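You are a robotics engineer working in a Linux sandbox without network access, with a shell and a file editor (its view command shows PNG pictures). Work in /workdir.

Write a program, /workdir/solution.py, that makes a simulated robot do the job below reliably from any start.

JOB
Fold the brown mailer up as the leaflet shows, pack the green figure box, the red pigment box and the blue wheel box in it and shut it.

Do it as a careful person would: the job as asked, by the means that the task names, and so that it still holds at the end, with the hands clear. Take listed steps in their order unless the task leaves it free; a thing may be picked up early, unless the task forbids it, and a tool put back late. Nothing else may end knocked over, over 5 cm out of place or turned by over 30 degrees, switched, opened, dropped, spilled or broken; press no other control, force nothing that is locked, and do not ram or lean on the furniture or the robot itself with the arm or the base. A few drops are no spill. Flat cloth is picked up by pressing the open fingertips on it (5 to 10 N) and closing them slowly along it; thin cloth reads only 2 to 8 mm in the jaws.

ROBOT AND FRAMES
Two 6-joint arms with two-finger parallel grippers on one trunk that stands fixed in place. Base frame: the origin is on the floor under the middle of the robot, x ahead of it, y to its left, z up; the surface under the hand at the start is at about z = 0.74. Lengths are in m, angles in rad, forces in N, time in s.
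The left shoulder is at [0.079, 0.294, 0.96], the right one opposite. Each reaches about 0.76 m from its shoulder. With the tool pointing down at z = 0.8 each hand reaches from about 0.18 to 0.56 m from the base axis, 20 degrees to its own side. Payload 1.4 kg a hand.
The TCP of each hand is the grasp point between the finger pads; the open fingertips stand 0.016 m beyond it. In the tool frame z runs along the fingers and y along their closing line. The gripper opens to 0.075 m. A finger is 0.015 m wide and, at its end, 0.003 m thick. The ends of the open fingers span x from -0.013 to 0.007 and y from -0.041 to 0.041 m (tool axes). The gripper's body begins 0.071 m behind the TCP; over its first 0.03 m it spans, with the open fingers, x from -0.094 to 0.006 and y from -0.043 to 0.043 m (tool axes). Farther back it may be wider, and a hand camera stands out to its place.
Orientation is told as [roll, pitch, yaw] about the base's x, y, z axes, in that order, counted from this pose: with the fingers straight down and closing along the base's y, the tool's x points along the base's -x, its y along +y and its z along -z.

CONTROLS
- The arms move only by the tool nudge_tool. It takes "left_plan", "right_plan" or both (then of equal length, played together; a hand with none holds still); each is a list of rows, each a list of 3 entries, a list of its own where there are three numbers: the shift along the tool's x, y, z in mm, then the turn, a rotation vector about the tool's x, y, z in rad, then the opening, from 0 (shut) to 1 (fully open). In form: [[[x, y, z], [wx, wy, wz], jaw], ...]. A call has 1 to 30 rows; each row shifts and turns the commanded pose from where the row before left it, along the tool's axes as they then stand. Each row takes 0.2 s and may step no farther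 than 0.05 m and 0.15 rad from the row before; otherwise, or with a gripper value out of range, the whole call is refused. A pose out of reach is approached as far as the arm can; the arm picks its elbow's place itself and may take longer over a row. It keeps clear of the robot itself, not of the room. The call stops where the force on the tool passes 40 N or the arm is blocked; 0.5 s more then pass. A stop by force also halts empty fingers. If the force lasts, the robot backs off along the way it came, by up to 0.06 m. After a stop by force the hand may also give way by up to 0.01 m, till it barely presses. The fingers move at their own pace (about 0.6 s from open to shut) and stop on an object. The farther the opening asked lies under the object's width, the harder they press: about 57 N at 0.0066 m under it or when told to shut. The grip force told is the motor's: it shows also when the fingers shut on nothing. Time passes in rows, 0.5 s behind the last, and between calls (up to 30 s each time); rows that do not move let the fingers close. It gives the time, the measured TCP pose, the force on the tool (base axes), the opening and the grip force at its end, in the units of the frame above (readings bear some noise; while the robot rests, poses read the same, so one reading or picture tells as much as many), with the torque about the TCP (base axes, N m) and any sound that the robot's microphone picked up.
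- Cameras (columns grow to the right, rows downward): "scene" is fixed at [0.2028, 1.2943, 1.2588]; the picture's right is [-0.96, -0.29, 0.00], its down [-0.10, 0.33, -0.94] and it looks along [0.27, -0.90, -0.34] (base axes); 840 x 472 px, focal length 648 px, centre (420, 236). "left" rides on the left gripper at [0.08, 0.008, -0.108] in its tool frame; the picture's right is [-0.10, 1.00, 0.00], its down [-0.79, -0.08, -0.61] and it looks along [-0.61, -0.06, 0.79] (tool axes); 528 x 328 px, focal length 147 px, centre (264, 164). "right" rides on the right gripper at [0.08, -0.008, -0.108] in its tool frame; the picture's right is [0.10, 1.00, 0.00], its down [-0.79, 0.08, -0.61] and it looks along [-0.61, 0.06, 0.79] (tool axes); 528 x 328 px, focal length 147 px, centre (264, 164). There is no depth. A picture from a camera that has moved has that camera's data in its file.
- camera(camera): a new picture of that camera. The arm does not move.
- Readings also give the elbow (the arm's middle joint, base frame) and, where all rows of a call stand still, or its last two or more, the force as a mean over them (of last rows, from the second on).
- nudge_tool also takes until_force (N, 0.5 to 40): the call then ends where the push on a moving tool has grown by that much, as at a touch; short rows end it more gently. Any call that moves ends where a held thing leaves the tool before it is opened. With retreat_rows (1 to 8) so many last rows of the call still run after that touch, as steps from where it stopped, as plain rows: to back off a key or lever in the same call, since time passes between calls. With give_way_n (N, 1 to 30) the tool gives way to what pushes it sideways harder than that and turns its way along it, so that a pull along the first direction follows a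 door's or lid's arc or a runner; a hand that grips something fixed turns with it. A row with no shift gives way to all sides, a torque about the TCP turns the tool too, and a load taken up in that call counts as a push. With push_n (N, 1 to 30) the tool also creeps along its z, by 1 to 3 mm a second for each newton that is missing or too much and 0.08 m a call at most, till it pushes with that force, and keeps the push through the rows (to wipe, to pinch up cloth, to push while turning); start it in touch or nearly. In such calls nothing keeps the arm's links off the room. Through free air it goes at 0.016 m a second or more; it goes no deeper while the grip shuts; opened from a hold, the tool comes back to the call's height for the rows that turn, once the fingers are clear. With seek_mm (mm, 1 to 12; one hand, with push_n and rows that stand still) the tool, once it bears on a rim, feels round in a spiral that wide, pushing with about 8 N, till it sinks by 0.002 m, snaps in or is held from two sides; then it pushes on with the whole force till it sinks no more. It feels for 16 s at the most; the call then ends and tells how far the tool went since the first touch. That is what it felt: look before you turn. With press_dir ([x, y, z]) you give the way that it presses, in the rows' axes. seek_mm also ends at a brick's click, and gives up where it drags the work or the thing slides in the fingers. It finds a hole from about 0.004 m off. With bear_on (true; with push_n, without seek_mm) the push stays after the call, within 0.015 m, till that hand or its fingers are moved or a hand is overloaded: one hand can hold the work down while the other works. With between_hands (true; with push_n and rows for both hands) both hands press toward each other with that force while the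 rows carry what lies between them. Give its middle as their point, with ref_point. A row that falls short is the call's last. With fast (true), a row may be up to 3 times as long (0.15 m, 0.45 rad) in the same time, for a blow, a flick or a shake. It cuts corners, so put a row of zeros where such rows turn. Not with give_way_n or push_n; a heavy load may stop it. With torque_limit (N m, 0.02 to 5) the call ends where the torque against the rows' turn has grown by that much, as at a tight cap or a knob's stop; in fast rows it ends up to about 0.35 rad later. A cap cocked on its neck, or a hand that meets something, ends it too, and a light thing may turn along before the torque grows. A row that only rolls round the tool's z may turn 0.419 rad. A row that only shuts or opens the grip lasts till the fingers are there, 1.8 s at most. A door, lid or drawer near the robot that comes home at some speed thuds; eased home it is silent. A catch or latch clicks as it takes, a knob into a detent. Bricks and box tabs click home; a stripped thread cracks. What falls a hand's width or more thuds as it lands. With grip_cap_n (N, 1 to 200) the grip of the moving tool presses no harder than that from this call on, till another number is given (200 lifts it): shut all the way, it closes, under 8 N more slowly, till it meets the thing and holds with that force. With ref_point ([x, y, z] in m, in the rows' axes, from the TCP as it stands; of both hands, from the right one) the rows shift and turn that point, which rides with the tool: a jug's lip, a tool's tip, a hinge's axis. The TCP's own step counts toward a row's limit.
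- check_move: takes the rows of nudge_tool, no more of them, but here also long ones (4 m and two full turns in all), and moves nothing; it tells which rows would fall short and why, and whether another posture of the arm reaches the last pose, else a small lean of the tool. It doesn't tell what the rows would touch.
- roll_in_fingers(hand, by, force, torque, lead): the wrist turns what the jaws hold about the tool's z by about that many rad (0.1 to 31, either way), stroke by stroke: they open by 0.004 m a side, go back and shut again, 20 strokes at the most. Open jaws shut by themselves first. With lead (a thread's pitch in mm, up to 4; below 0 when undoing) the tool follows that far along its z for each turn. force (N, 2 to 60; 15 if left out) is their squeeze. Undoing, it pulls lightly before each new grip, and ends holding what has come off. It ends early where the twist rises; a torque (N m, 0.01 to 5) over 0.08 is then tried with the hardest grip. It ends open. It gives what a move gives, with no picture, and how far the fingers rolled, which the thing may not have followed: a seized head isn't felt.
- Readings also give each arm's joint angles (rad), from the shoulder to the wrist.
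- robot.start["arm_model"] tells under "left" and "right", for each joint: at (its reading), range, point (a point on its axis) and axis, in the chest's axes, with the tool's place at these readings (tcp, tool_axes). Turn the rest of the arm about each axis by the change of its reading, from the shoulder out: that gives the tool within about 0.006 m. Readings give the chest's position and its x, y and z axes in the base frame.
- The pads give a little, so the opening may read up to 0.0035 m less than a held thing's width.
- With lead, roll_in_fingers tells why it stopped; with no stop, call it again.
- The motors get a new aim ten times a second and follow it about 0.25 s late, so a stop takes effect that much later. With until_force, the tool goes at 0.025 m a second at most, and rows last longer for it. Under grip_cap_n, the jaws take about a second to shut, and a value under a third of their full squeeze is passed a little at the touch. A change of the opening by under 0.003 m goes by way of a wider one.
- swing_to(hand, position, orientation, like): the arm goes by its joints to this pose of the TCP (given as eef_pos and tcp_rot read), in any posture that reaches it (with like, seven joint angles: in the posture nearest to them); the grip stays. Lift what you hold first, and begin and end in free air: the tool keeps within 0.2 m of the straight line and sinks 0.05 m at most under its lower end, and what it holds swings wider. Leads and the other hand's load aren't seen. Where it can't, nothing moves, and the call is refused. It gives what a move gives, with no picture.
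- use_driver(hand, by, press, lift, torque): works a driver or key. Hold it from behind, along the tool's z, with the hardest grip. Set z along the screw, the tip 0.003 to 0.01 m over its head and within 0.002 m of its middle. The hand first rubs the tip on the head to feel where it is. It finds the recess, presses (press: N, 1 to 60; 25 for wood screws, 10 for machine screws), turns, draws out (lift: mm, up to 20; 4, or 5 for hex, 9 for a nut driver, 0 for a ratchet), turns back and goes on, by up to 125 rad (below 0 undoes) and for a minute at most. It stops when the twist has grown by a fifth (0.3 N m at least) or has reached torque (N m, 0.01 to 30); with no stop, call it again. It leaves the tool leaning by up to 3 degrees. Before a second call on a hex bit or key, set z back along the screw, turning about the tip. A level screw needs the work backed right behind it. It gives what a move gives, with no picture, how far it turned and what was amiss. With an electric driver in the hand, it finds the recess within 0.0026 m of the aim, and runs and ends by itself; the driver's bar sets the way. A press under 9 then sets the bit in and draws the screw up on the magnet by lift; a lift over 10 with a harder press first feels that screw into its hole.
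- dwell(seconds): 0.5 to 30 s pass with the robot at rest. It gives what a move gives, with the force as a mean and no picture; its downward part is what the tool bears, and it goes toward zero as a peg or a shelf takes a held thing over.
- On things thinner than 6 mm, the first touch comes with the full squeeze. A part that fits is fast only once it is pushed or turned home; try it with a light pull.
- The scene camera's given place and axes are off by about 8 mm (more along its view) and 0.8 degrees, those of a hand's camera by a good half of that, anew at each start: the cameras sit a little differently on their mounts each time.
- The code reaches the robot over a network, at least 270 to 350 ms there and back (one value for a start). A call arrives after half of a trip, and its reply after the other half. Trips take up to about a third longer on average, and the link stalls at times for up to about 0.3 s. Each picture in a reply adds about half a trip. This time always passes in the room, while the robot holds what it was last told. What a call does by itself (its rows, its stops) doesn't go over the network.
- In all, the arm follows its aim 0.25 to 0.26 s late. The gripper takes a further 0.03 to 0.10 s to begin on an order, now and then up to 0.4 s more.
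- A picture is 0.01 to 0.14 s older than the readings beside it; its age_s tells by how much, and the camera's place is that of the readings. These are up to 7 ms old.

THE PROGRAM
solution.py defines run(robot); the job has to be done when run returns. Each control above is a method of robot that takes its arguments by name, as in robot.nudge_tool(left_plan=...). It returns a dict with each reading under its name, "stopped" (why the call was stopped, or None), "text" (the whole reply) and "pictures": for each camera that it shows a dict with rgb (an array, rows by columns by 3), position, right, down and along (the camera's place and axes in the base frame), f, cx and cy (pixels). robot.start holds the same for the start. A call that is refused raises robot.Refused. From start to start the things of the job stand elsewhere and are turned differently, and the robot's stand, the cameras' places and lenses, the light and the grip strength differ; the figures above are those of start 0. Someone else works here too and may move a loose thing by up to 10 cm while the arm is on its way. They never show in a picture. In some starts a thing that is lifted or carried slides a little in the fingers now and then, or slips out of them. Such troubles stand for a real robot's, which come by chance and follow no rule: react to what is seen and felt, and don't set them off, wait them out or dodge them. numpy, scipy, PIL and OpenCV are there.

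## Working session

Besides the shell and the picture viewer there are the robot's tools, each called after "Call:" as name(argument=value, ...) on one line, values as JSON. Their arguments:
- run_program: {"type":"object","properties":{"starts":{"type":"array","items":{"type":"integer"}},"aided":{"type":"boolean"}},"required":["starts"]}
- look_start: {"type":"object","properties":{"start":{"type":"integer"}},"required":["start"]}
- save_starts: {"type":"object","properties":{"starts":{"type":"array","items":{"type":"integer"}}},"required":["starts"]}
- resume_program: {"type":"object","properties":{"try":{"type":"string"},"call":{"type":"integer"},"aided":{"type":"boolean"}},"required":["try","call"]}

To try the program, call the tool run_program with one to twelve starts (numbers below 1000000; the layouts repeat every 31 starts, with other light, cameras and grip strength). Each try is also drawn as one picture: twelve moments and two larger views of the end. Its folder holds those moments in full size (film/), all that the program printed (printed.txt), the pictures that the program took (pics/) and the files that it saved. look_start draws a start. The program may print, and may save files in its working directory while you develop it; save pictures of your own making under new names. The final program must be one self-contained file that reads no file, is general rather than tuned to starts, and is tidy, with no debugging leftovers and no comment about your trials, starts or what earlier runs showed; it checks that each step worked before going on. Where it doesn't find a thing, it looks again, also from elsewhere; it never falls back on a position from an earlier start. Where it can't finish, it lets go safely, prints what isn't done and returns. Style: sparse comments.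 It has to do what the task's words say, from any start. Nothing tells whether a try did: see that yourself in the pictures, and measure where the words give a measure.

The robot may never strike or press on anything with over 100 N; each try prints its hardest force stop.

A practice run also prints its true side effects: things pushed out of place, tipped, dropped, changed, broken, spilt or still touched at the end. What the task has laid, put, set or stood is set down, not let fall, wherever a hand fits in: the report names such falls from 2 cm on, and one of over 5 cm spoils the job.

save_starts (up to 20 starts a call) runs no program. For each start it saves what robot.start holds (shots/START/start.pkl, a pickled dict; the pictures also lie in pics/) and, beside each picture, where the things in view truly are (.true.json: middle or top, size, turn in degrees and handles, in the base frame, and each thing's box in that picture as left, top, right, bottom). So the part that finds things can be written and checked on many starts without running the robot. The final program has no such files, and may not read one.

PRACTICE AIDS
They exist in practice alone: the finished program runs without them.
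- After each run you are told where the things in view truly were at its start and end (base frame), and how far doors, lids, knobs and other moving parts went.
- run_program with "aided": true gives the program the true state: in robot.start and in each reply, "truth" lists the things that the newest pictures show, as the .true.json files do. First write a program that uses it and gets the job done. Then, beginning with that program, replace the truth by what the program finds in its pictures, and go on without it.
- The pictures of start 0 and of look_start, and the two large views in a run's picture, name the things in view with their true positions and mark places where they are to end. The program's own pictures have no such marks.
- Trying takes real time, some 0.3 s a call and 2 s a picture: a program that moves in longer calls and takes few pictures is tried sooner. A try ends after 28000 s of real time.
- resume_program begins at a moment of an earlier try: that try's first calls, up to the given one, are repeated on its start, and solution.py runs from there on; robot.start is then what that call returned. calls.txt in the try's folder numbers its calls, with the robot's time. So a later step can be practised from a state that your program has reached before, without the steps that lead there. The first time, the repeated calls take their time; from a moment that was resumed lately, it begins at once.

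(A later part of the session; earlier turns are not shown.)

Call:
run_program(starts=[106,107,108,109], aided=true)

```text
start 106: the program ran to its end; ended at 1011 s after 420 calls; force stops 1, the hardest at 40 N; side effects: none; picture: runs/095_start106/film.png
truly, at the start (base frame, m): brown mailer middle [0.357, 0.067, 0.741], turned -85.0 degrees; green figure box middle [0.551, -0.179, 0.748], turned 102.0 degrees; brown mailer inside top [0.361, 0.068, 0.743], turned -85.0 degrees; red pigment box middle [0.419, -0.333, 0.748], turned -78.0 degrees; blue wheel box middle [0.527, -0.309, 0.748], turned 80.0 degrees; brown mailer front wall middle [0.259, 0.059, 0.741], turned to 0.0 degrees (shut 90.0, open 0.0); brown mailer right front ear middle [0.27, -0.068, 0.741], turned to -0.0 degrees (shut 90.0, open 0.0); brown mailer left front ear middle [0.25, 0.187, 0.741], turned to -0.0 degrees (shut 90.0, open 0.0); brown mailer right outer wall middle [0.368, -0.072, 0.741], turned to 0.0 degrees (shut 90.0, open 0.0); brown mailer left outer wall middle [0.345, 0.207, 0.741], turned to 0.0 degrees (shut 90.0, open 0.0); brown mailer back wall middle [0.454, 0.075, 0.741], turned to -0.0 degrees (shut 90.0, open 0.0); brown mailer right wall top middle [0.371, -0.112, 0.741], turned to 0.0 degrees (shut 90.0, open 0.0); brown mailer right inner wall middle [0.374, -0.151, 0.741], turned to 0.0 degrees (shut 90.0, open 0.0); brown mailer left wall top middle [0.342, 0.247, 0.741], turned to 0.0 degrees (shut 90.0, open 0.0); brown mailer right back ear middle [0.463, -0.052, 0.741], turned to 0.0 degrees (shut 90.0, open 0.0); brown mailer left back ear middle [0.443, 0.202, 0.741], turned to 0.0 degrees (shut 90.0, open 0.0)
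truly, at the end (base frame, m): brown mailer middle [0.455, 0.137, 0.741], turned -87.0 degrees; green figure box middle [0.632, -0.326, 0.748], turned 0.0 degrees; brown mailer inside top [0.459, 0.137, 0.743], turned -87.0 degrees; red pigment box middle [0.419, -0.333, 0.748], turned -78.0 degrees; blue wheel box middle [0.521, -0.328, 0.748], turned 0.0 degrees; brown mailer left front ear middle [0.367, 0.26, 0.77], turned to 0.2 degrees (shut 90.0, open 0.0); brown mailer left back ear middle [0.506, 0.248, 0.785], turned to 71.2 degrees (shut 90.0, open 0.0); brown mailer left wall top middle [0.447, 0.317, 0.742], turned to -0.1 degrees (shut 90.0, open 0.0); brown mailer left outer wall middle [0.449, 0.277, 0.742], turned to 0.2 degrees (shut 90.0, open 0.0); brown mailer left inner wall middle [0.445, 0.356, 0.742], turned to -0.2 degrees (shut 90.0, open 0.0); brown mailer front wall middle [0.372, 0.133, 0.77], turned to 52.8 degrees (shut 90.0, open 0.0); brown mailer left lid wing middle [0.597, 0.263, 0.838], turned to 0.1 degrees (shut 90.0, open 0.0); brown mailer right inner wall middle [0.463, -0.024, 0.795], turned to 68.1 degrees (shut 90.0, open 0.0); brown mailer right wall top middle [0.464, -0.039, 0.761], turned to 38.6 degrees (shut 90.0, open 0.0); brown mailer back wall middle [0.535, 0.141, 0.773], turned to 60.5 degrees (shut 90.0, open 0.0); brown mailer right front ear middle [0.399, 0.026, 0.786], turned to 72.6 degrees (shut 90.0, open 0.0)
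truly, parts that move: brown mailer front wall turns from 90 (shut) to 0 (open) degrees: 0 at the start, 0 to 89.6 on the way, 52.8 at the end; brown mailer right front ear turns from 90 (shut) to 0 (open) degrees: -0 at the start, -0 to 169.8 on the way, 72.6 at the end; brown mailer left front ear turns from 90 (shut) to 0 (open) degrees: -0 at the start, -0 to 0.5 on the way, 0.2 at the end; brown mailer right outer wall turns from 90 (shut) to 0 (open) degrees: 0 at the start, -0.1 to 90.3 on the way, 13 at the end; brown mailer left outer wall turns from 90 (shut) to 0 (open) degrees: 0 at the start, 0 to 2.2 on the way, 0.2 at the end; brown mailer back wall turns from 90 (shut) to 0 (open) degrees: -0 at the start, -0 to 147.5 on the way, 60.5 at the end; brown mailer right wall top turns from 90 (shut) to 0 (open) degrees: 0 at the start, 0 to 74.3 on the way, 38.6 at the end; brown mailer right inner wall turns from 90 (shut) to 0 (open) degrees: 0 at the start, 0 to 114.9 on the way, 68.1 at the end

start 107: the program ran to its end; ended at 1154 s after 475 calls; force stops 0; side effects: none; picture: runs/095_start107/film.png
truly, at the start (base frame, m): brown mailer middle [0.452, 0.169, 0.741], turned -83.0 degrees; green figure box middle [0.5, -0.208, 0.748], turned -161.0 degrees; brown mailer inside top [0.456, 0.17, 0.743], turned -83.0 degrees; red pigment box middle [0.516, -0.123, 0.748], turned 5.0 degrees; blue wheel box middle [0.729, -0.246, 0.748], turned 45.0 degrees; brown mailer front wall middle [0.355, 0.157, 0.741], turned to 0.0 degrees (shut 90.0, open 0.0); brown mailer left front ear middle [0.34, 0.284, 0.741], turned to -0.0 degrees (shut 90.0, open 0.0); brown mailer right front ear middle [0.372, 0.03, 0.741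], turned to -0.0 degrees (shut 90.0, open 0.0); brown mailer left outer wall middle [0.435, 0.308, 0.741], turned to 0.0 degrees (shut 90.0, open 0.0); brown mailer right outer wall middle [0.47, 0.03, 0.741], turned to 0.0 degrees (shut 90.0, open 0.0); brown mailer left wall top middle [0.43, 0.348, 0.741], turned to 0.0 degrees (shut 90.0, open 0.0); brown mailer back wall middle [0.55, 0.181, 0.741], turned to -0.0 degrees (shut 90.0, open 0.0); brown mailer right wall top middle [0.475, -0.009, 0.741], turned to 0.0 degrees (shut 90.0, open 0.0); brown mailer left back ear middle [0.532, 0.308, 0.741], turned to 0.0 degrees (shut 90.0, open 0.0); brown mailer left inner wall middle [0.425, 0.387, 0.741], turned to 0.0 degrees (shut 90.0, open 0.0); brown mailer right inner wall middle [0.48, -0.048, 0.741], turned to 0.0 degrees (shut 90.0, open 0.0)
truly, at the end (base frame, m): brown mailer middle [0.402, 0.003, 0.741], turned -92.0 degrees; brown mailer right wall top middle [0.398, -0.098, 0.815], turned to 85.3 degrees (shut 90.0, open 0.0); brown mailer right outer wall middle [0.398, -0.101, 0.778], turned to 89.6 degrees (shut 90.0, open 0.0); brown mailer right lid wing middle [0.4, -0.09, 0.785], turned to 89.2 degrees (shut 90.0, open 0.0); brown mailer right inner wall middle [0.399, -0.094, 0.779], turned to 94.1 degrees (shut 90.0, open 0.0); brown mailer left wall top middle [0.406, 0.103, 0.815], turned to 82.4 degrees (shut 90.0, open 0.0); brown mailer lid middle [0.402, 0.003, 0.812], turned to 91.2 degrees (shut 90.0, open 0.0); brown mailer left front ear middle [0.368, 0.104, 0.779], turned to 89.5 degrees (shut 90.0, open 0.0); brown mailer left outer wall middle [0.406, 0.106, 0.778], turned to 89.7 degrees (shut 90.0, open 0.0); brown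 mailer left lid wing middle [0.406, 0.095, 0.785], turned to 89.2 degrees (shut 90.0, open 0.0); brown mailer left inner wall middle [0.405, 0.099, 0.779], turned to 97.0 degrees (shut 90.0, open 0.0); brown mailer tuck flap middle [0.343, 0.005, 0.777], turned to 88.4 degrees (shut 90.0, open 0.0); brown mailer front wall middle [0.337, 0.005, 0.778], turned to 83.9 degrees (shut 90.0, open 0.0); brown mailer back wall middle [0.463, 0.0, 0.778], turned to 91.0 degrees (shut 90.0, open 0.0)
truly, parts that move: brown mailer front wall turns from 90 (shut) to 0 (open) degrees: 0 at the start, 0 to 89.6 on the way, 83.9 at the end; brown mailer left front ear turns from 90 (shut) to 0 (open) degrees: -0 at the start, -0 to 165.7 on the way, 89.5 at the end; brown mailer right front ear turns from 90 (shut) to 0 (open) degrees: -0 at the start, -0 to 166.4 on the way, 89.8 at the end; brown mailer left outer wall turns from 90 (shut) to 0 (open) degrees: 0 at the start, 0 to 90.3 on the way, 89.7 at the end; brown mailer right outer wall turns from 90 (shut) to 0 (open) degrees: 0 at the start, -0.1 to 90.3 on the way, 89.6 at the end; brown mailer left wall top turns from 90 (shut) to 0 (open) degrees: 0 at the start, -0.3 to 83.8 on the way, 82.4 at the end; brown mailer back wall turns from 90 (shut) to 0 (open) degrees: -0 at the start, -0.1 to 148.2 on the way, 91 at the end; brown mailer right wall top turns from 90 (shut) to 0 (open) degrees: 0 at the start, 0 to 88.1 on the way, 85.3 at the end

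start 108: the program ran to its end; ended at 1073 s after 462 calls; force stops 0; side effects: none; picture: runs/095_start108/film.png
truly, at the start (base frame, m): brown mailer middle [0.331, 0.085, 0.741], turned -91.0 degrees; green figure box middle [0.295, -0.243, 0.748], turned 88.0 degrees; brown mailer inside top [0.335, 0.085, 0.743], turned -91.0 degrees; red pigment box middle [0.463, -0.302, 0.748], turned 167.0 degrees; blue wheel box middle [0.529, -0.156, 0.748], turned 33.0 degrees; brown mailer right inner wall middle [0.326, -0.134, 0.741], turned to 0.0 degrees (shut 90.0, open 0.0); brown mailer right wall top middle [0.327, -0.094, 0.741], turned to 0.0 degrees (shut 90.0, open 0.0); brown mailer right outer wall middle [0.328, -0.055, 0.741], turned to 0.0 degrees (shut 90.0, open 0.0); brown mailer front wall middle [0.233, 0.088, 0.741], turned to 0.0 degrees (shut 90.0, open 0.0); brown mailer right back ear middle [0.425, -0.045, 0.741], turned to 0.0 degrees (shut 90.0, open 0.0); brown mailer right front ear middle [0.231, -0.04, 0.741], turned to -0.0 degrees (shut 90.0, open 0.0); brown mailer left front ear middle [0.237, 0.215, 0.741], turned to -0.0 degrees (shut 90.0, open 0.0); brown mailer left outer wall middle [0.334, 0.225, 0.741], turned to 0.0 degrees (shut 90.0, open 0.0); brown mailer back wall middle [0.429, 0.083, 0.741], turned to -0.0 degrees (shut 90.0, open 0.0); brown mailer left wall top middle [0.335, 0.265, 0.741], turned to 0.0 degrees (shut 90.0, open 0.0); brown mailer right lid wing middle [0.523, -0.039, 0.741], turned to 0.0 degrees (shut 90.0, open 0.0)
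truly, at the end (base frame, m): brown mailer middle [0.474, 0.045, 0.741], turned -86.0 degrees; green figure box middle [0.316, -0.332, 0.748], turned -1.0 degrees; brown mailer inside top [0.478, 0.045, 0.743], turned -86.0 degrees; red pigment box middle [0.431, -0.332, 0.748], turned 179.0 degrees; blue wheel box middle [0.53, -0.331, 0.748], turned -1.0 degrees; brown mailer left front ear middle [0.381, 0.165, 0.768], turned to 0.4 degrees (shut 90.0, open 0.0); brown mailer right inner wall middle [0.485, -0.086, 0.813], turned to 68.1 degrees (shut 90.0, open 0.0); brown mailer right wall top middle [0.487, -0.116, 0.79], turned to 40.7 degrees (shut 90.0, open 0.0); brown mailer left inner wall middle [0.457, 0.263, 0.743], turned to 0.4 degrees (shut 90.0, open 0.0); brown mailer right front ear middle [0.419, -0.059, 0.786], turned to 91.7 degrees (shut 90.0, open 0.0); brown mailer left wall top middle [0.461, 0.224, 0.742], turned to 0.6 degrees (shut 90.0, open 0.0); brown mailer left outer wall middle [0.464, 0.184, 0.742], turned to 0.5 degrees (shut 90.0, open 0.0); brown mailer left back ear middle [0.517, 0.157, 0.784], turned to 71.3 degrees (shut 90.0, open 0.0); brown mailer right outer wall middle [0.485, -0.087, 0.764], turned to 38.3 degrees (shut 90.0, open 0.0); brown mailer left lid wing middle [0.603, 0.175, 0.845], turned to 0.1 degrees (shut 90.0, open 0.0); brown mailer right back ear middle [0.532, -0.052, 0.785], turned to 87.0 degrees (shut 90.0, open 0.0)
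truly, parts that move: brown mailer right inner wall turns from 90 (shut) to 0 (open) degrees: 0 at the start, 0 to 115 on the way, 68.1 at the end; brown mailer right wall top turns from 90 (shut) to 0 (open) degrees: 0 at the start, 0 to 72.1 on the way, 40.7 at the end; brown mailer right outer wall turns from 90 (shut) to 0 (open) degrees: 0 at the start, 0 to 90.2 on the way, 38.3 at the end; brown mailer front wall turns from 90 (shut) to 0 (open) degrees: 0 at the start, 0 to 89.9 on the way, 49.3 at the end; brown mailer right back ear turns from 90 (shut) to 0 (open) degrees: 0 at the start, -28 to 163.7 on the way, 87 at the end; brown mailer right front ear turns from 90 (shut) to 0 (open) degrees: -0 at the start, -0 to 170.2 on the way, 91.7 at the end; brown mailer left front ear turns from 90 (shut) to 0 (open) degrees: -0 at the start, -0 to 0.7 on the way, 0.4 at the end; brown mailer left outer wall turns from 90 (shut) to 0 (open) degrees: 0 at the start, 0 to 2.3 on the way, 0.5 at the end

start 109: the program ran to its end; ended at 1129 s after 474 calls; force stops 0; side effects: none; picture: runs/095_start109/film.png
truly, at the start (base frame, m): brown mailer middle [0.337, 0.207, 0.741], turned -77.0 degrees; green figure box middle [0.249, -0.066, 0.748], turned -89.0 degrees; brown mailer inside top [0.341, 0.208, 0.743], turned -77.0 degrees; red pigment box middle [0.495, -0.26, 0.748], turned 114.0 degrees; blue wheel box middle [0.586, -0.009, 0.748], turned 103.0 degrees; brown mailer right inner wall middle [0.387, -0.006, 0.741], turned to 0.0 degrees (shut 90.0, open 0.0); brown mailer back wall middle [0.433, 0.229, 0.741], turned to -0.0 degrees (shut 90.0, open 0.0); brown mailer right outer wall middle [0.369, 0.071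, 0.741], turned to 0.0 degrees (shut 90.0, open 0.0); brown mailer right wall top middle [0.378, 0.032, 0.741], turned to 0.0 degrees (shut 90.0, open 0.0); brown mailer front wall middle [0.242, 0.185, 0.741], turned to 0.0 degrees (shut 90.0, open 0.0); brown mailer right back ear middle [0.46, 0.104, 0.741], turned to 0.0 degrees (shut 90.0, open 0.0); brown mailer right front ear middle [0.272, 0.061, 0.741], turned to -0.0 degrees (shut 90.0, open 0.0); brown mailer left outer wall middle [0.306, 0.343, 0.741], turned to 0.0 degrees (shut 90.0, open 0.0); brown mailer left back ear middle [0.403, 0.353, 0.741], turned to 0.0 degrees (shut 90.0, open 0.0); brown mailer lid middle [0.527, 0.251, 0.741], turned to -0.0 degrees (shut 90.0, open 0.0); brown mailer left front ear middle [0.214, 0.31, 0.741], turned to -0.0 degrees (shut 90.0, open 0.0)
truly, at the end (base frame, m): brown mailer middle [0.4, -0.001, 0.741], turned -91.0 degrees; brown mailer right wall top middle [0.398, -0.101, 0.815], turned to 81.7 degrees (shut 90.0, open 0.0); brown mailer right outer wall middle [0.398, -0.104, 0.778], turned to 89.7 degrees (shut 90.0, open 0.0); brown mailer right inner wall middle [0.398, -0.097, 0.78], turned to 97.6 degrees (shut 90.0, open 0.0); brown mailer left wall top middle [0.402, 0.099, 0.815], turned to 79.5 degrees (shut 90.0, open 0.0); brown mailer lid middle [0.4, -0.001, 0.812], turned to 91.2 degrees (shut 90.0, open 0.0); brown mailer left front ear middle [0.364, 0.1, 0.78], turned to 89.7 degrees (shut 90.0, open 0.0); brown mailer left outer wall middle [0.402, 0.103, 0.778], turned to 89.7 degrees (shut 90.0, open 0.0); brown mailer left lid wing middle [0.403, 0.091, 0.785], turned to 89.2 degrees (shut 90.0, open 0.0); brown mailer left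 inner wall middle [0.402, 0.095, 0.78], turned to 99.8 degrees (shut 90.0, open 0.0); brown mailer front wall middle [0.334, 0.0, 0.778], turned to 83.6 degrees (shut 90.0, open 0.0); brown mailer tuck flap middle [0.341, 0.0, 0.777], turned to 88.4 degrees (shut 90.0, open 0.0); brown mailer back wall middle [0.461, -0.002, 0.778], turned to 91.0 degrees (shut 90.0, open 0.0)
truly, parts that move: brown mailer right inner wall turns from 90 (shut) to 0 (open) degrees: 0 at the start, -0.1 to 112.7 on the way, 97.6 at the end; brown mailer back wall turns from 90 (shut) to 0 (open) degrees: -0 at the start, -0.1 to 147.9 on the way, 91 at the end; brown mailer right outer wall turns from 90 (shut) to 0 (open) degrees: 0 at the start, 0 to 90.1 on the way, 89.7 at the end; brown mailer right wall top turns from 90 (shut) to 0 (open) degrees: 0 at the start, -0.2 to 83.5 on the way, 81.7 at the end; brown mailer front wall turns from 90 (shut) to 0 (open) degrees: 0 at the start, 0 to 89.2 on the way, 83.6 at the end; brown mailer right back ear turns from 90 (shut) to 0 (open) degrees: 0 at the start, -27.9 to 161.1 on the way, 89.6 at the end; brown mailer right front ear turns from 90 (shut) to 0 (open) degrees: -0 at the start, -0 to 169 on the way, 89.9 at the end; brown mailer left outer wall turns from 90 (shut) to 0 (open) degrees: 0 at the start, -0.1 to 90.3 on the way, 89.7 at the end
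```

```bash
cd /workdir && ./sm | grep -vE '^[0-4] '
```

```text
# runs/095_start106
 TXT stopped in row 3 (right hand): the arm was blocked; the commanded pose is now the measured one
TROUBLE 294 the right wall's tabs did not click home roll_side
t 464,64,-87 fw:88 bw:90 lbe:119 rfe:90 rbe:90 row:90 rwt:70 riw:109
TROUBLE 344 the right hand has no hold of the right front ear hook_front close_on check_hold
t 465,65,-91 fw:70 lbe:98 rfe:76 rlw:5 row:33 riw:50
 TXT stopped in row 14 (right hand): the force on the tool passed its limit at 40 N (the readings are from after the stop); the commanded pose is now the measured one
TROUBLE 416 the right hand has no hold of the right front ear hook_front close_on check_hold
t 455,89,-90 fw:75 lbe:102 rfe:62
5 455,137,-87 fw:53 bw:60 lbe:71 rfe:73 row:13 rwt:39 riw:68
FAILED
# runs/095_start107
TROUBLE 55 a pose is out of the right arm's reach pick_box pull_box
t 452,169,-83
 TXT stopped in row 16 (right hand): the held thing left the tool; the commanded pose is now the measured one
 TXT stopped in row 3 (right hand): the arm was blocked; the commanded pose is now the measured one
 TXT heard: click, click
5 447,73,-90 fw:84 bw:84 lbe:72 rfe:90 rbe:90 rlw:6 row:90 rwt:87 riw:92
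 TXT stopped in row 23 (left hand): the held thing left the tool; the commanded pose is now the measured one
 TXT heard: click, click
6 445,16,-90 lfe:90 lbe:90 low:90 lwt:84 liw:96
7 421,-14,-111
8 411,-2,-90 l:4 tf:49 llw:88 rlw:88
9 402,3,-92 bw:91 l:91 tf:88
# runs/095_start108
 TXT stopped in row 23 (right hand): the held thing left the tool; the commanded pose is now the measured one
 TXT stopped in row 2 (right hand): the arm was blocked; the commanded pose is now the measured one
 TXT stopped in row 3 (right hand): the arm was blocked; the commanded pose is now the measured one
TROUBLE 323 the right wall's tabs did not click home roll_side
t 467,58,-87 fw:89 bw:91 lbe:119 rfe:90 rbe:90 row:90 rwt:64 riw:112
 TXT stopped in row 8 (right hand): the held thing left the tool; the commanded pose is now the measured one
TROUBLE 374 the right hand has no hold of the right front ear hook_front close_on check_hold
t 465,59,-91 fw:73 lbe:96 rfe:94 row:41 rwt:44 riw:75
TROUBLE 458 the front wall does not stay upright hook_front
t 472,45,-85 fw:58 bw:92 lbe:89 row:37 riw:68
5 474,45,-86 fw:49 bw:66 lbe:71
FAILED
# runs/095_start109
 TXT stopped in row 16 (right hand): the held thing left the tool; the commanded pose is now the measured one
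 TXT heard: click, click
5 434,68,-92 fw:84 bw:84 lbe:71 rfe:90 rbe:90 rlw:6 row:90 rwt:84 riw:96
 TXT stopped in row 23 (left hand): the held thing left the tool; the commanded pose is now the measured one
 TXT heard: click, click
6 435,10,-90 lfe:90 lbe:90 low:90 lwt:81 liw:98
7 410,-19,-111
8 403,-2,-92 l:4 tf:49 llw:88 rlw:88
9 400,-1,-91 bw:91 l:91 tf:88
```

```bash
cd /workdir && ls && cat parts && wc -l src/*.py
```

```text
bak
calls.py
chk.py
design.py
dry
dry.py
ed.py
ev.py
exp
fake.py
last.py
law.py
lg
lib.py
mk
mont.py
old
parts
pics
pl.py
runs
seq1
sh.py
shots
sim.py
sm
solution.py
src
start0
tabs.py
top.py
v
vis.py
x
kin card body see rig track prep fold pack shut steps
   92 src/body.py
   92 src/card.py
   24 src/clear.py
  112 src/dev.py
  107 src/dev0.py
   56 src/dev1.py
   12 src/dev2.py
  358 src/fold.py
   81 src/kin.py
   43 src/pack.py
  218 src/prep.py
  147 src/rig.py
  242 src/see.py
  135 src/shut.py
   65 src/steps.py
  120 src/track.py
 1904 total
```

```bash
cd /workdir && cat src/fold.py
```

```text
HANDOVER, STATION, LEFT_STATION = vec(0.43, 0.095, -128), vec(0.442, 0.07, -94), vec(0.44, 0.01, -90)
LOCKED_SIDE = {hand: {"front wall": 84, "back wall": 88.5, f"{hand} front ear": 90, f"{hand} back ear": 90, f"{hand} outer wall": 90,
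                      f"{hand} wall top": 82, f"{hand} inner wall": 97.5} for hand in HANDS}


def attitude(mailer, hand, out=0, forward=0, roll=0):
    """Fingers down, the hand leaning out to its own side and pointing forward to the lid by so many degrees."""
    return mailer.axes @ rot("y", -SIDE[hand] * out) @ rot("x", forward) @ rot("z", 90 - SIDE[hand] * roll) @ DOWN


def finger(mailer, hand, w, v, z, out=0, forward=0, roll=0, jaw=0.0, force=NONE):
    """A pose in the mailer's axes (mm, degrees); w and out count toward the hand's own side."""
    s, R = SIDE[hand], attitude(mailer, hand, out, forward, roll)
    return within_reach(hand, Pose(mailer.point(-s * w, v, z), R, jaw, mailer.axes @ (vec(*force) * (-s, 1, 1))))


def pinch(mailer, hand, panel, w, v, heading, flip, jaw=0.0, above=0.0):
    """Fingers on both faces of a panel; heading 0 points inward, 90 toward the lid's end of the flat blank."""
    s, (c, n) = SIDE[hand], cos_sin(heading)
    z, x = vec(s * c, n, 0), flip * vec(-s * n, c, 0)
    return Pose(mailer.on(panel, -s * w, v, above), mailer.frame(panel)[1] @ np.column_stack([x, np.cross(z, x), z]), jaw)


def hold_down(cell, hand, pose, push=14):
    cell.travel(hand, pose.raised(22), cell.mailer)
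    cell.move({hand: [pose, pose.but(force=vec(0, 0, -push / 2))]}, step=6)
    missing = np.clip(push - cell.arms[hand].felt[2], 0, push)
    cell.move({hand: pose.but(force=vec(0, 0, -push / 2 - 0.8 * missing))})


def lift_off(cell, hand, mm=30):
    pose = cell.arms[hand].aim
    cell.move({hand: [pose.raised(0), pose.raised(mm)]}, step=10)


def raise_wing(cell):
    """Presses a fingertip against the edge of the right lid wing and lifts it by friction, to get a handle."""
    hold_down(cell, "left", finger(cell.mailer, "left", 66, 175, 5, 28, 25), 12)

    def on_arc(radius, angle, lean, inward=0.0, upward=0.0):
        c, s = cos_sin(angle)
        return finger(cell.mailer, "right", 92.5 + radius * c, 207, radius * s, -lean, 12,
                      force=(-inward * c - upward * s, 0, upward * c - inward * s))

    def engage(radius, lean, push):
        return [on_arc(radius, 0, lean), on_arc(radius, 0, lean, 0, -3), on_arc(66, 0, lean, 1.5, -3), on_arc(66, 0, lean, push, -3)]

    cell.travel("right", on_arc(76, 0, 6).raised(30), cell.mailer)
    cell.observe(["right"])
    if cell.mailer.angles["right lid wing"] < 10:
        cell.move({"right": engage(76, 6, 6.5)}, step=4)
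        cell.move({"right": [on_arc(66, angle, 6 + 0.6 * angle, 5.5, 1.8) for angle in range(0, 51, 10)]
                   + [on_arc(85, 45, 25), on_arc(90, 15, 0)]}, step=14)
    cell.move({"right": engage(80, -8, 5)}, step=5)
    cell.move({"right": [on_arc(60, angle, -8 + 0.3 * angle, 3 - angle / 25, 1.8) for angle in range(0, 76, 15)]
               + [on_arc(65, 30, 0), on_arc(95, 25, 0)]}, step=12)
    lift_off(cell, "left")
    cell.mailer = cell.mailer.folded({"right lid wing": 35})
    if cell.observe(["right", "scene"], {"right lid wing": (0, 70)}).angles["right lid wing"] < 22:
        raise Trouble("the lid wing did not come up")


def wing_grip(mailer, wall, lid, wing, push=0.0, twist=0.0, heading=-35, jaw=0.0):
    """The right hand on the right lid wing with back wall, lid and wing at these angles, pushing the wall forward."""
    state = mailer.folded({"back wall": wall, "lid": lid, "right lid wing": wing})
    pose = pinch(state, "right", "right lid wing", 124, 198, heading, -1, jaw)
    return pose.but(force=state.frame("back wall")[1][:, 2] * push, moment=mailer.axes[:, 0] * twist)


def hold_wing(cell):
    mailer, panel = cell.mailer, "right lid wing"
    wall, lid, wing = (mailer.angles[name] for name in ("back wall", "lid", panel))
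    if wall > 15:
        return close_on(cell, "right", panel, wing_grip(mailer, wall, lid, wing))
    near = wing_grip(mailer, 0, 0, wing, heading=0, jaw=0.45)
    cell.travel("right", near.backed(55), mailer)
    cell.holds["right"] = panel
    cell.move({"right": [near.backed(12), wing_grip(mailer, 0, 0, 50, heading=-20, jaw=0.25), wing_grip(mailer, 3, 0, 56, jaw=0.15)]
               + [wing_grip(mailer, 3, 0, 56)] * 3}, step=8)
    check_hold(cell, "right")


def fold_back_wall(cell):
    """Takes the lid by its wing and bends the back wall far past upright, so that it springs back to upright."""
    if cell.mailer.angles["back wall"] < 15 and cell.mailer.angles["right lid wing"] < 22:
        raise_wing(cell)
    mailer = cell.mailer
    hold_down(cell, "left", finger(mailer, "left", -45, -38, 5, 20, 28, 70), 13)
    hold_wing(cell)
    stages = ((20, 0, 45, 2, 0), (50, 0, 25, 2, -0.1), (90, 0, 0, 2.5, -0.12), (105, -15, -12, 7, -0.65), (120, -30, -15, 7, -0.6),
              (135, -45, -15, 7, -0.55), (150, -60, -15, 7, -0.45), (157, -69, -15, 7, -0.35))
    cell.move({"right": [wing_grip(mailer, *stage) for stage in stages if stage[0] > mailer.angles["back wall"]]}, step=12)
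    cell.mailer = mailer.folded({"back wall": 86, "lid": -40, "right lid wing": 12})
    cell.move({"right": [wing_grip(mailer, *stage) for stage in ((140, -62, -10, 5, -0.3), (110, -50, 0, 3, -0.2), (86, -40, 12))]}, step=12)
    check_hold(cell, "right")
    lift_off(cell, "left", 60)


def front_grip(mailer, jaw=0.0):
    return pinch(mailer, "left", "front wall", 55, -104, 56, -1, jaw)


def way_out(hand, pose, depth):
    """The pose drawn back along the fingers, slanted as far as the reach demands."""
    ways = [pose.but(R=pose.R @ rot("y", slant)).backed(depth) for slant in (0, 10, -10, 20, -20, 32, -32, 45, -45)]
    return max(ways, key=lambda way: min(way.margin(hand), 0.06))


def close_on(cell, hand, panel, pose, depth=50):
    """Slides the open jaws over a panel and shuts them."""
    cell.travel(hand, way_out(hand, pose.but(jaw=0.6), depth), cell.mailer)
    cell.holds[hand] = panel
    cell.move({hand: [pose.but(jaw=0.5)] + [pose] * 4}, step=10)
    check_hold(cell, hand)


def check_hold(cell, hand):
    thickness = 9 if cell.holds[hand] in cell.locked else 3
    if abs(cell.arms[hand].gap * 1000 - thickness) > 2.2:
        raise Trouble(f"the {hand} hand has no hold of the {cell.holds[hand]}")


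def release(cell, hand, depth=55, jaw=0.45):
    unloaded = cell.arms[hand].aim.raised(0)
    pose = unloaded.but(jaw=jaw)
    cell.move({hand: [unloaded, pose, pose, way_out(hand, pose, depth)]}, step=12)
    cell.holds.pop(hand, None)


def carry_to(cell, hand, panel, states, push=0.0, at=NONE):
    """Takes the mailer through these states with the hand that holds this panel, and returns the hand's poses."""
    (p, R), pose = cell.mailer.frame(panel), cell.arms[hand].aim
    frames = [state.frame(panel) for state in states]
    poses = [Pose(q + S @ R.T @ (pose.tip - p), S @ R.T @ pose.R).pressing(push, at) for q, S in frames]
    cell.move({hand: poses}, step=14)
    cell.mailer = states[-1]
    return poses


def fold_front_wall(cell):
    """The right hand, still on the wing, tips the blank back so that the left can take the front wall and bend it up."""
    def tipped(place, tilt, front):
        return Mailer.at(*place, cell.mailer.angles).folded({"front wall": front}).tilted("x", -tilt, (0, 61.5, 0))

    if cell.mailer.angles["front wall"] > 40:
        return
    rest(cell, ["left"])
    if not cell.holds:
        hold_wing(cell)
    options = [tipped(HANDOVER, tilt, 0).folded({"back wall": 36 + tilt, "lid": -32, "left back ear": -8, "right back ear": -8}) for tilt in (25, 17, 9)]
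    carry_to(cell, "right", "right lid wing", options[:1])
    cell.travel("left", front_grip(cell.mailer, 0.5).backed(30).raised(115), cell.mailer)
    cell.observe(["left", "scene"], mm=10, degrees=5, tilt=5, options=options)
    close_on(cell, "left", "front wall", front_grip(cell.mailer))
    release(cell, "right")
    rest(cell, ["right"])
    carry_to(cell, "left", "front wall", [tipped(HANDOVER, 24, 10), tipped(STATION, 22, 22), tipped(STATION, 0, 58)])
    carry_to(cell, "left", "front wall", [tipped(STATION, 0, wall) for wall in (60, 85, 115, 85, 62)], push=5)
    cell.mailer = cell.mailer.folded({"back wall": 60, "lid": -30, "front wall": 55})
    check_hold(cell, "left")
    release(cell, "left")
    if look_from_side(cell, "left", {"front wall": (0, 80)}).angles["front wall"] < 40:
        raise Trouble("the front wall did not stay up")


def hold_front(cell, hand):
    """Takes the front wall, slides the mailer to the station and stands the wall upright."""
    panel = "front wall"
    mailer = look_from_side(cell, hand, {panel: (30, 80)})
    close_on(cell, hand, panel, pinch(mailer, hand, panel, 65, -104, 62, 1))
    if np.abs((STATION - mailer.place) / (0.008, 0.012, 2.5)).max() > 1:
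        carry_to(cell, hand, panel, [Mailer.at(*STATION, mailer.angles)], push=1)
    carry_to(cell, hand, panel, [cell.mailer.folded({panel: 87})], push=6)


def ear_stroke(mailer, hand, wall, end):
    """The fingertip's way round the end of an ear and on until the ear is bent so far."""
    ear, standing = f"{hand} {wall} ear", mailer.angles[wall + " wall"]
    stages = {"back": ((-10, 0, 94, 58, 0), (45, 8, 98, 48, 28), (90, 9, 108, 42, 32), (135, 5, 110, 10, 35), (167, -2, 108, 12, 40)),
              "front": ((-10, 0, -101, 38, 25), (90, 0, -101, 30, 28), (167, 0, -101, 22, 20))}[wall]

    def behind(angle, w=144, gap=5):
        nod, v, out, forward = (np.interp(angle, np.transpose(stages)[0], column) for column in np.transpose(stages)[1:])
        state = mailer.folded({ear: angle, wall + " wall": min(standing + nod, 88)})
        push = state.frame(ear)[1][:, 2] * max(angle, 0) / 80 * (gap == 5)
        return within_reach(hand, Pose(state.on(ear, -SIDE[hand] * w, v, -gap), attitude(mailer, hand, out, forward), force=push))

    start = mailer.angles[ear]
    return [behind(start, 180, 20), behind(start, 148, 16)] + [behind(angle) for angle in np.linspace(start, end, 11)]


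def fold_ear(cell, hand, wall, end=167, enough=85):
    ear = f"{hand} {wall} ear"
    mailer = look_from_side(cell, hand, {ear: (-50, 120)})
    for shortfall in (0, 3, 6):
        stroke = ear_stroke(mailer, hand, wall, end)
        cell.travel(hand, stroke[0].raised(25), mailer)
        cell.move({hand: stroke + [stroke[-1].raised(0), stroke[-2].backed(55)]}, step=10)
        check_hold(cell, OTHER[hand])
        cell.mailer = mailer.folded({ear: 0.6 * end - 10})
        mailer = look_from_side(cell, hand, {ear: (-20, 110)})
        if mailer.angles[ear] > enough - shortfall:
            return
    raise Trouble(f"the {ear} does not stay folded")


def side_stroke(mailer, hand):
    """The open hand's way: the inner finger lifts the side wall and rolls it in, the outer one backs it."""
    s, panels = SIDE[hand], [f"{hand} {panel}" for panel in ("outer wall", "wall top", "inner wall")]

    def pose(outer, top, bend, reach, out, forward, gap, push):
        state = mailer.folded(dict(zip(panels, (outer, top, bend))))
        tip, force = state.on(panels[2], -s * (183 + reach), 10, -2), state.frame(panels[2])[1][:, 2] * push
        return within_reach(hand, Pose(tip, attitude(mailer, hand, out, forward), gap / 75, force)).by_finger(s * mailer.axes[:, 0])

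    poses = [pose(*stage) for stage in (
        (5, 0, 0, 52, 49, 0, 3, 0), (35, 0, 0, 52, 49, 5, 40, 1), (60, 3, 3, 47, 50, 15, 70, 1), (88, 6, 6, 42, 50, 28, 75, 1.5),
        (90, 25, 10, 43, 45, 36, 75, 3), (90, 48, 15, 46, 35, 42, 75, 3.5), (90, 68, 22, 50, 24, 46, 75, 3.5),
        (90, 82, 38, 53, 12, 46, 67, 3), (90, 90, 55, 54, 6, 46, 50, 2), (90, 88, 72, 53, 3, 46, 31, 0), (90, 74, 106, 48.5, 1, 46, 9, 0))]
    angles = [mailer.angles[panel] for panel in panels]
    if angles[1] + angles[2] > 50:
        curled = pose(*angles, 50, 32, 44, 75, 0)
        return [curled.raised(45), curled, pose(75, *angles[1:], 52, 22, 46, 75, 2)] + poses[-3:]
    return [within_reach(hand, poses[0].but(tip=poses[0].tip + mailer.axes @ (-0.04 * s, 0, 0.018)))] + poses


def roll_side(cell, hand):
    mailer = look_from_side(cell, hand, {f"{hand} outer wall": (10, 60)})
    stroke = side_stroke(mailer, hand)
    cell.travel(hand, stroke[0], mailer)
    cell.mailer = mailer.folded({f"{hand} {panel}": 48 for panel in ("outer wall", "wall top", "inner wall")})
    cell.clicks = 0
    for way in [stroke] + [[pose.raised(mm) for pose in stroke[-2:]] for mm in (4, 8, 1)]:
        cell.move({hand: [cell.arms[hand].aim.raised(0)] + way + way[-1:]}, step=7)
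        if cell.arms[hand].gap < 0.015:
            seat_tabs(cell, hand)
        if cell.clicks:
            cell.mailer = mailer.folded(LOCKED_SIDE[hand])
            cell.locked |= set(LOCKED_SIDE[hand])
            return cell.move({hand: cell.arms[hand].aim.pressing(10, PALM_EDGE)})
    raise Trouble(f"the {hand} wall's tabs did not click home")


def hold_back(cell):
    """Draws the back wall upright by its half-folded left ear."""
    ear = "left back ear"
    hold_front(cell, "right")
    if cell.mailer.angles[ear] < 40:
        fold_ear(cell, "left", "back", 120, 40)
    mailer = look_from_side(cell, "left", {"back wall": (45, 95), ear: (20, 120)})
    close_on(cell, "left", ear, pinch(mailer, "left", ear, 114, 84, -35, -1), 70)
    carry_to(cell, "left", ear, [mailer.folded({"back wall": wall, ear: angle}) for wall, angle in ((63, 70), (63, 88), (76, 97), (84, 100))])
    carry_to(cell, "left", ear, [mailer.folded({"back wall": 87, ear: 100})], 14, 0.5 * CAMERA_MOUNT)
    release(cell, "right")
    cell.mailer = cell.mailer.folded({"front wall": 77})


def seat_tabs(cell, hand):
    """Presses the clamped wall down with the palm, harder and harder until its tabs click into their slots."""
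    pose, holding = cell.arms[hand].aim, cell.arms[OTHER[hand]].aim
    try:
        for push in (5, 13, 19, 23, 26, 28):
            if cell.clicks < 2 and (push < 10 or cell.arms[hand].gap < 0.0105):
                cell.move({hand: [pose.pressing(push, PALM_EDGE)] * 2}, step=4)
        cell.move({hand: [cell.arms[hand].aim.but(jaw=0.2)] * 3})
    except Trouble:
        cell.move({OTHER[hand]: holding})


def look_from_side(cell, hand, creases):
    cell.travel(hand, finger(cell.mailer, hand, 180, -10, 130, 28, 15), cell.mailer)
    return cell.observe([hand, "scene"], creases)


def hook_front(cell):
    """Swings the held ear in until the camera's mount rests on the front wall: one hand then keeps both walls up."""
    ear, handle = "left back ear", "right front ear"
    for enough in (85, 84, 82):
        mailer, unhooked = look_from_side(cell, "right", {"front wall": (55, 85)}), cell.arms["left"].aim
        close_on(cell, "right", handle, pinch(mailer, "right", handle, 126, -106, 87, -1))
        mailer = mailer.folded({"front wall": 90})
        carry_to(cell, "right", handle, [mailer], push=6)
        swing = carry_to(cell, "left", ear, [mailer.folded({"back wall": wall, ear: angle}) for wall, angle in ((82, 100), (84, 115), (87, 120))])
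        carry_to(cell, "left", ear, [mailer.folded({"back wall": 91, ear: 122})], 14, 0.65 * CAMERA_MOUNT)
        release(cell, "right")
        if look_from_side(cell, "right", {"front wall": (70, 92)}).angles["front wall"] > enough:
            return
        cell.move({"left": swing[::-1] + [unhooked]}, step=14)
        cell.mailer = mailer.folded({"front wall": 72})
    raise Trouble("the front wall does not stay upright")


def unhook_front(cell):
    ear = "left back ear"
    carry_to(cell, "left", ear, [cell.mailer.folded({"back wall": wall, ear: angle}) for wall, angle in ((88, 120), (85, 112), (84, 97))])
    release(cell, "left", 80)
    cell.mailer = cell.mailer.folded({"back wall": 88, ear: 72})
    rest(cell, ["left"])


def release_front(cell, hand):
    carry_to(cell, hand, "front wall", [cell.mailer.folded({"front wall": 58})], push=2)
    release(cell, hand)


def raise_side(cell, hand):
    """The other hand tips the mailer so that this one gets a finger under the side wall and bends it up."""
    holder, s, wall = OTHER[hand], SIDE[hand], hand + " outer wall"
    for tilt in (15, 20, 24, None):
        mailer = look_from_side(cell, hand, {wall: (0, 60)})
        if mailer.on(hand + " inner wall", -s * 253, 0)[2] > TABLE + 0.042:
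            return
        if tilt is None:
            raise Trouble(f"the {wall} did not come up")
        stroke, holding = side_stroke(mailer, hand), cell.arms[holder].aim
        cell.travel(hand, stroke[0], mailer)
        carry_to(cell, holder, "base", [mailer.tilted("y", tilt * s, (103 * s, 0, 0))], 8, 0.15 * CAMERA_MOUNT)
        cell.move({hand: [stroke[1], stroke[1].toward(stroke[2], 0.7)]}, step=10)
        cell.move({holder: holding}, step=10)
        cell.mailer = mailer.folded({wall: 27})
        cell.move({hand: [stroke[2], stroke[3], stroke[3].toward(stroke[4], 0.5), stroke[3], stroke[2], stroke[1], stroke[0]]}, step=14)
        check_hold(cell, holder)


def hold_side(cell, hand, place):
    """Grips a finished side wall, slides the mailer to this place and holds it down."""
    mailer = look_from_side(cell, hand, {})
    close_on(cell, hand, hand + " outer wall", finger(mailer, hand, 100, 0, 42, 0, 30), 60)
    carry_to(cell, hand, "base", [Mailer.at(*stop, mailer.angles) for stop in np.linspace(mailer.place, place, 3)], push=2)
    cell.move({hand: cell.arms[hand].aim.pressing(10)})


def build_right_side(cell):
    if cell.mailer.angles["right front ear"] < 86:
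        hold_front(cell, "left")
        fold_ear(cell, "right", "front")
        release_front(cell, "left")
    hold_back(cell)
    if cell.mailer.angles["right back ear"] < 86:
        fold_ear(cell, "right", "back")
    raise_side(cell, "right")
    hook_front(cell)
    roll_side(cell, "right")
    unhook_front(cell)
    release(cell, "right", 70)


def build_left_side(cell):
    hold_side(cell, "right", LEFT_STATION)
    for wall in ("front", "back"):
        if cell.mailer.angles[f"left {wall} ear"] < 88:
            fold_ear(cell, "left", wall)
    raise_side(cell, "left")
    roll_side(cell, "left")
    for hand in HANDS:
        release(cell, hand, 70)
```

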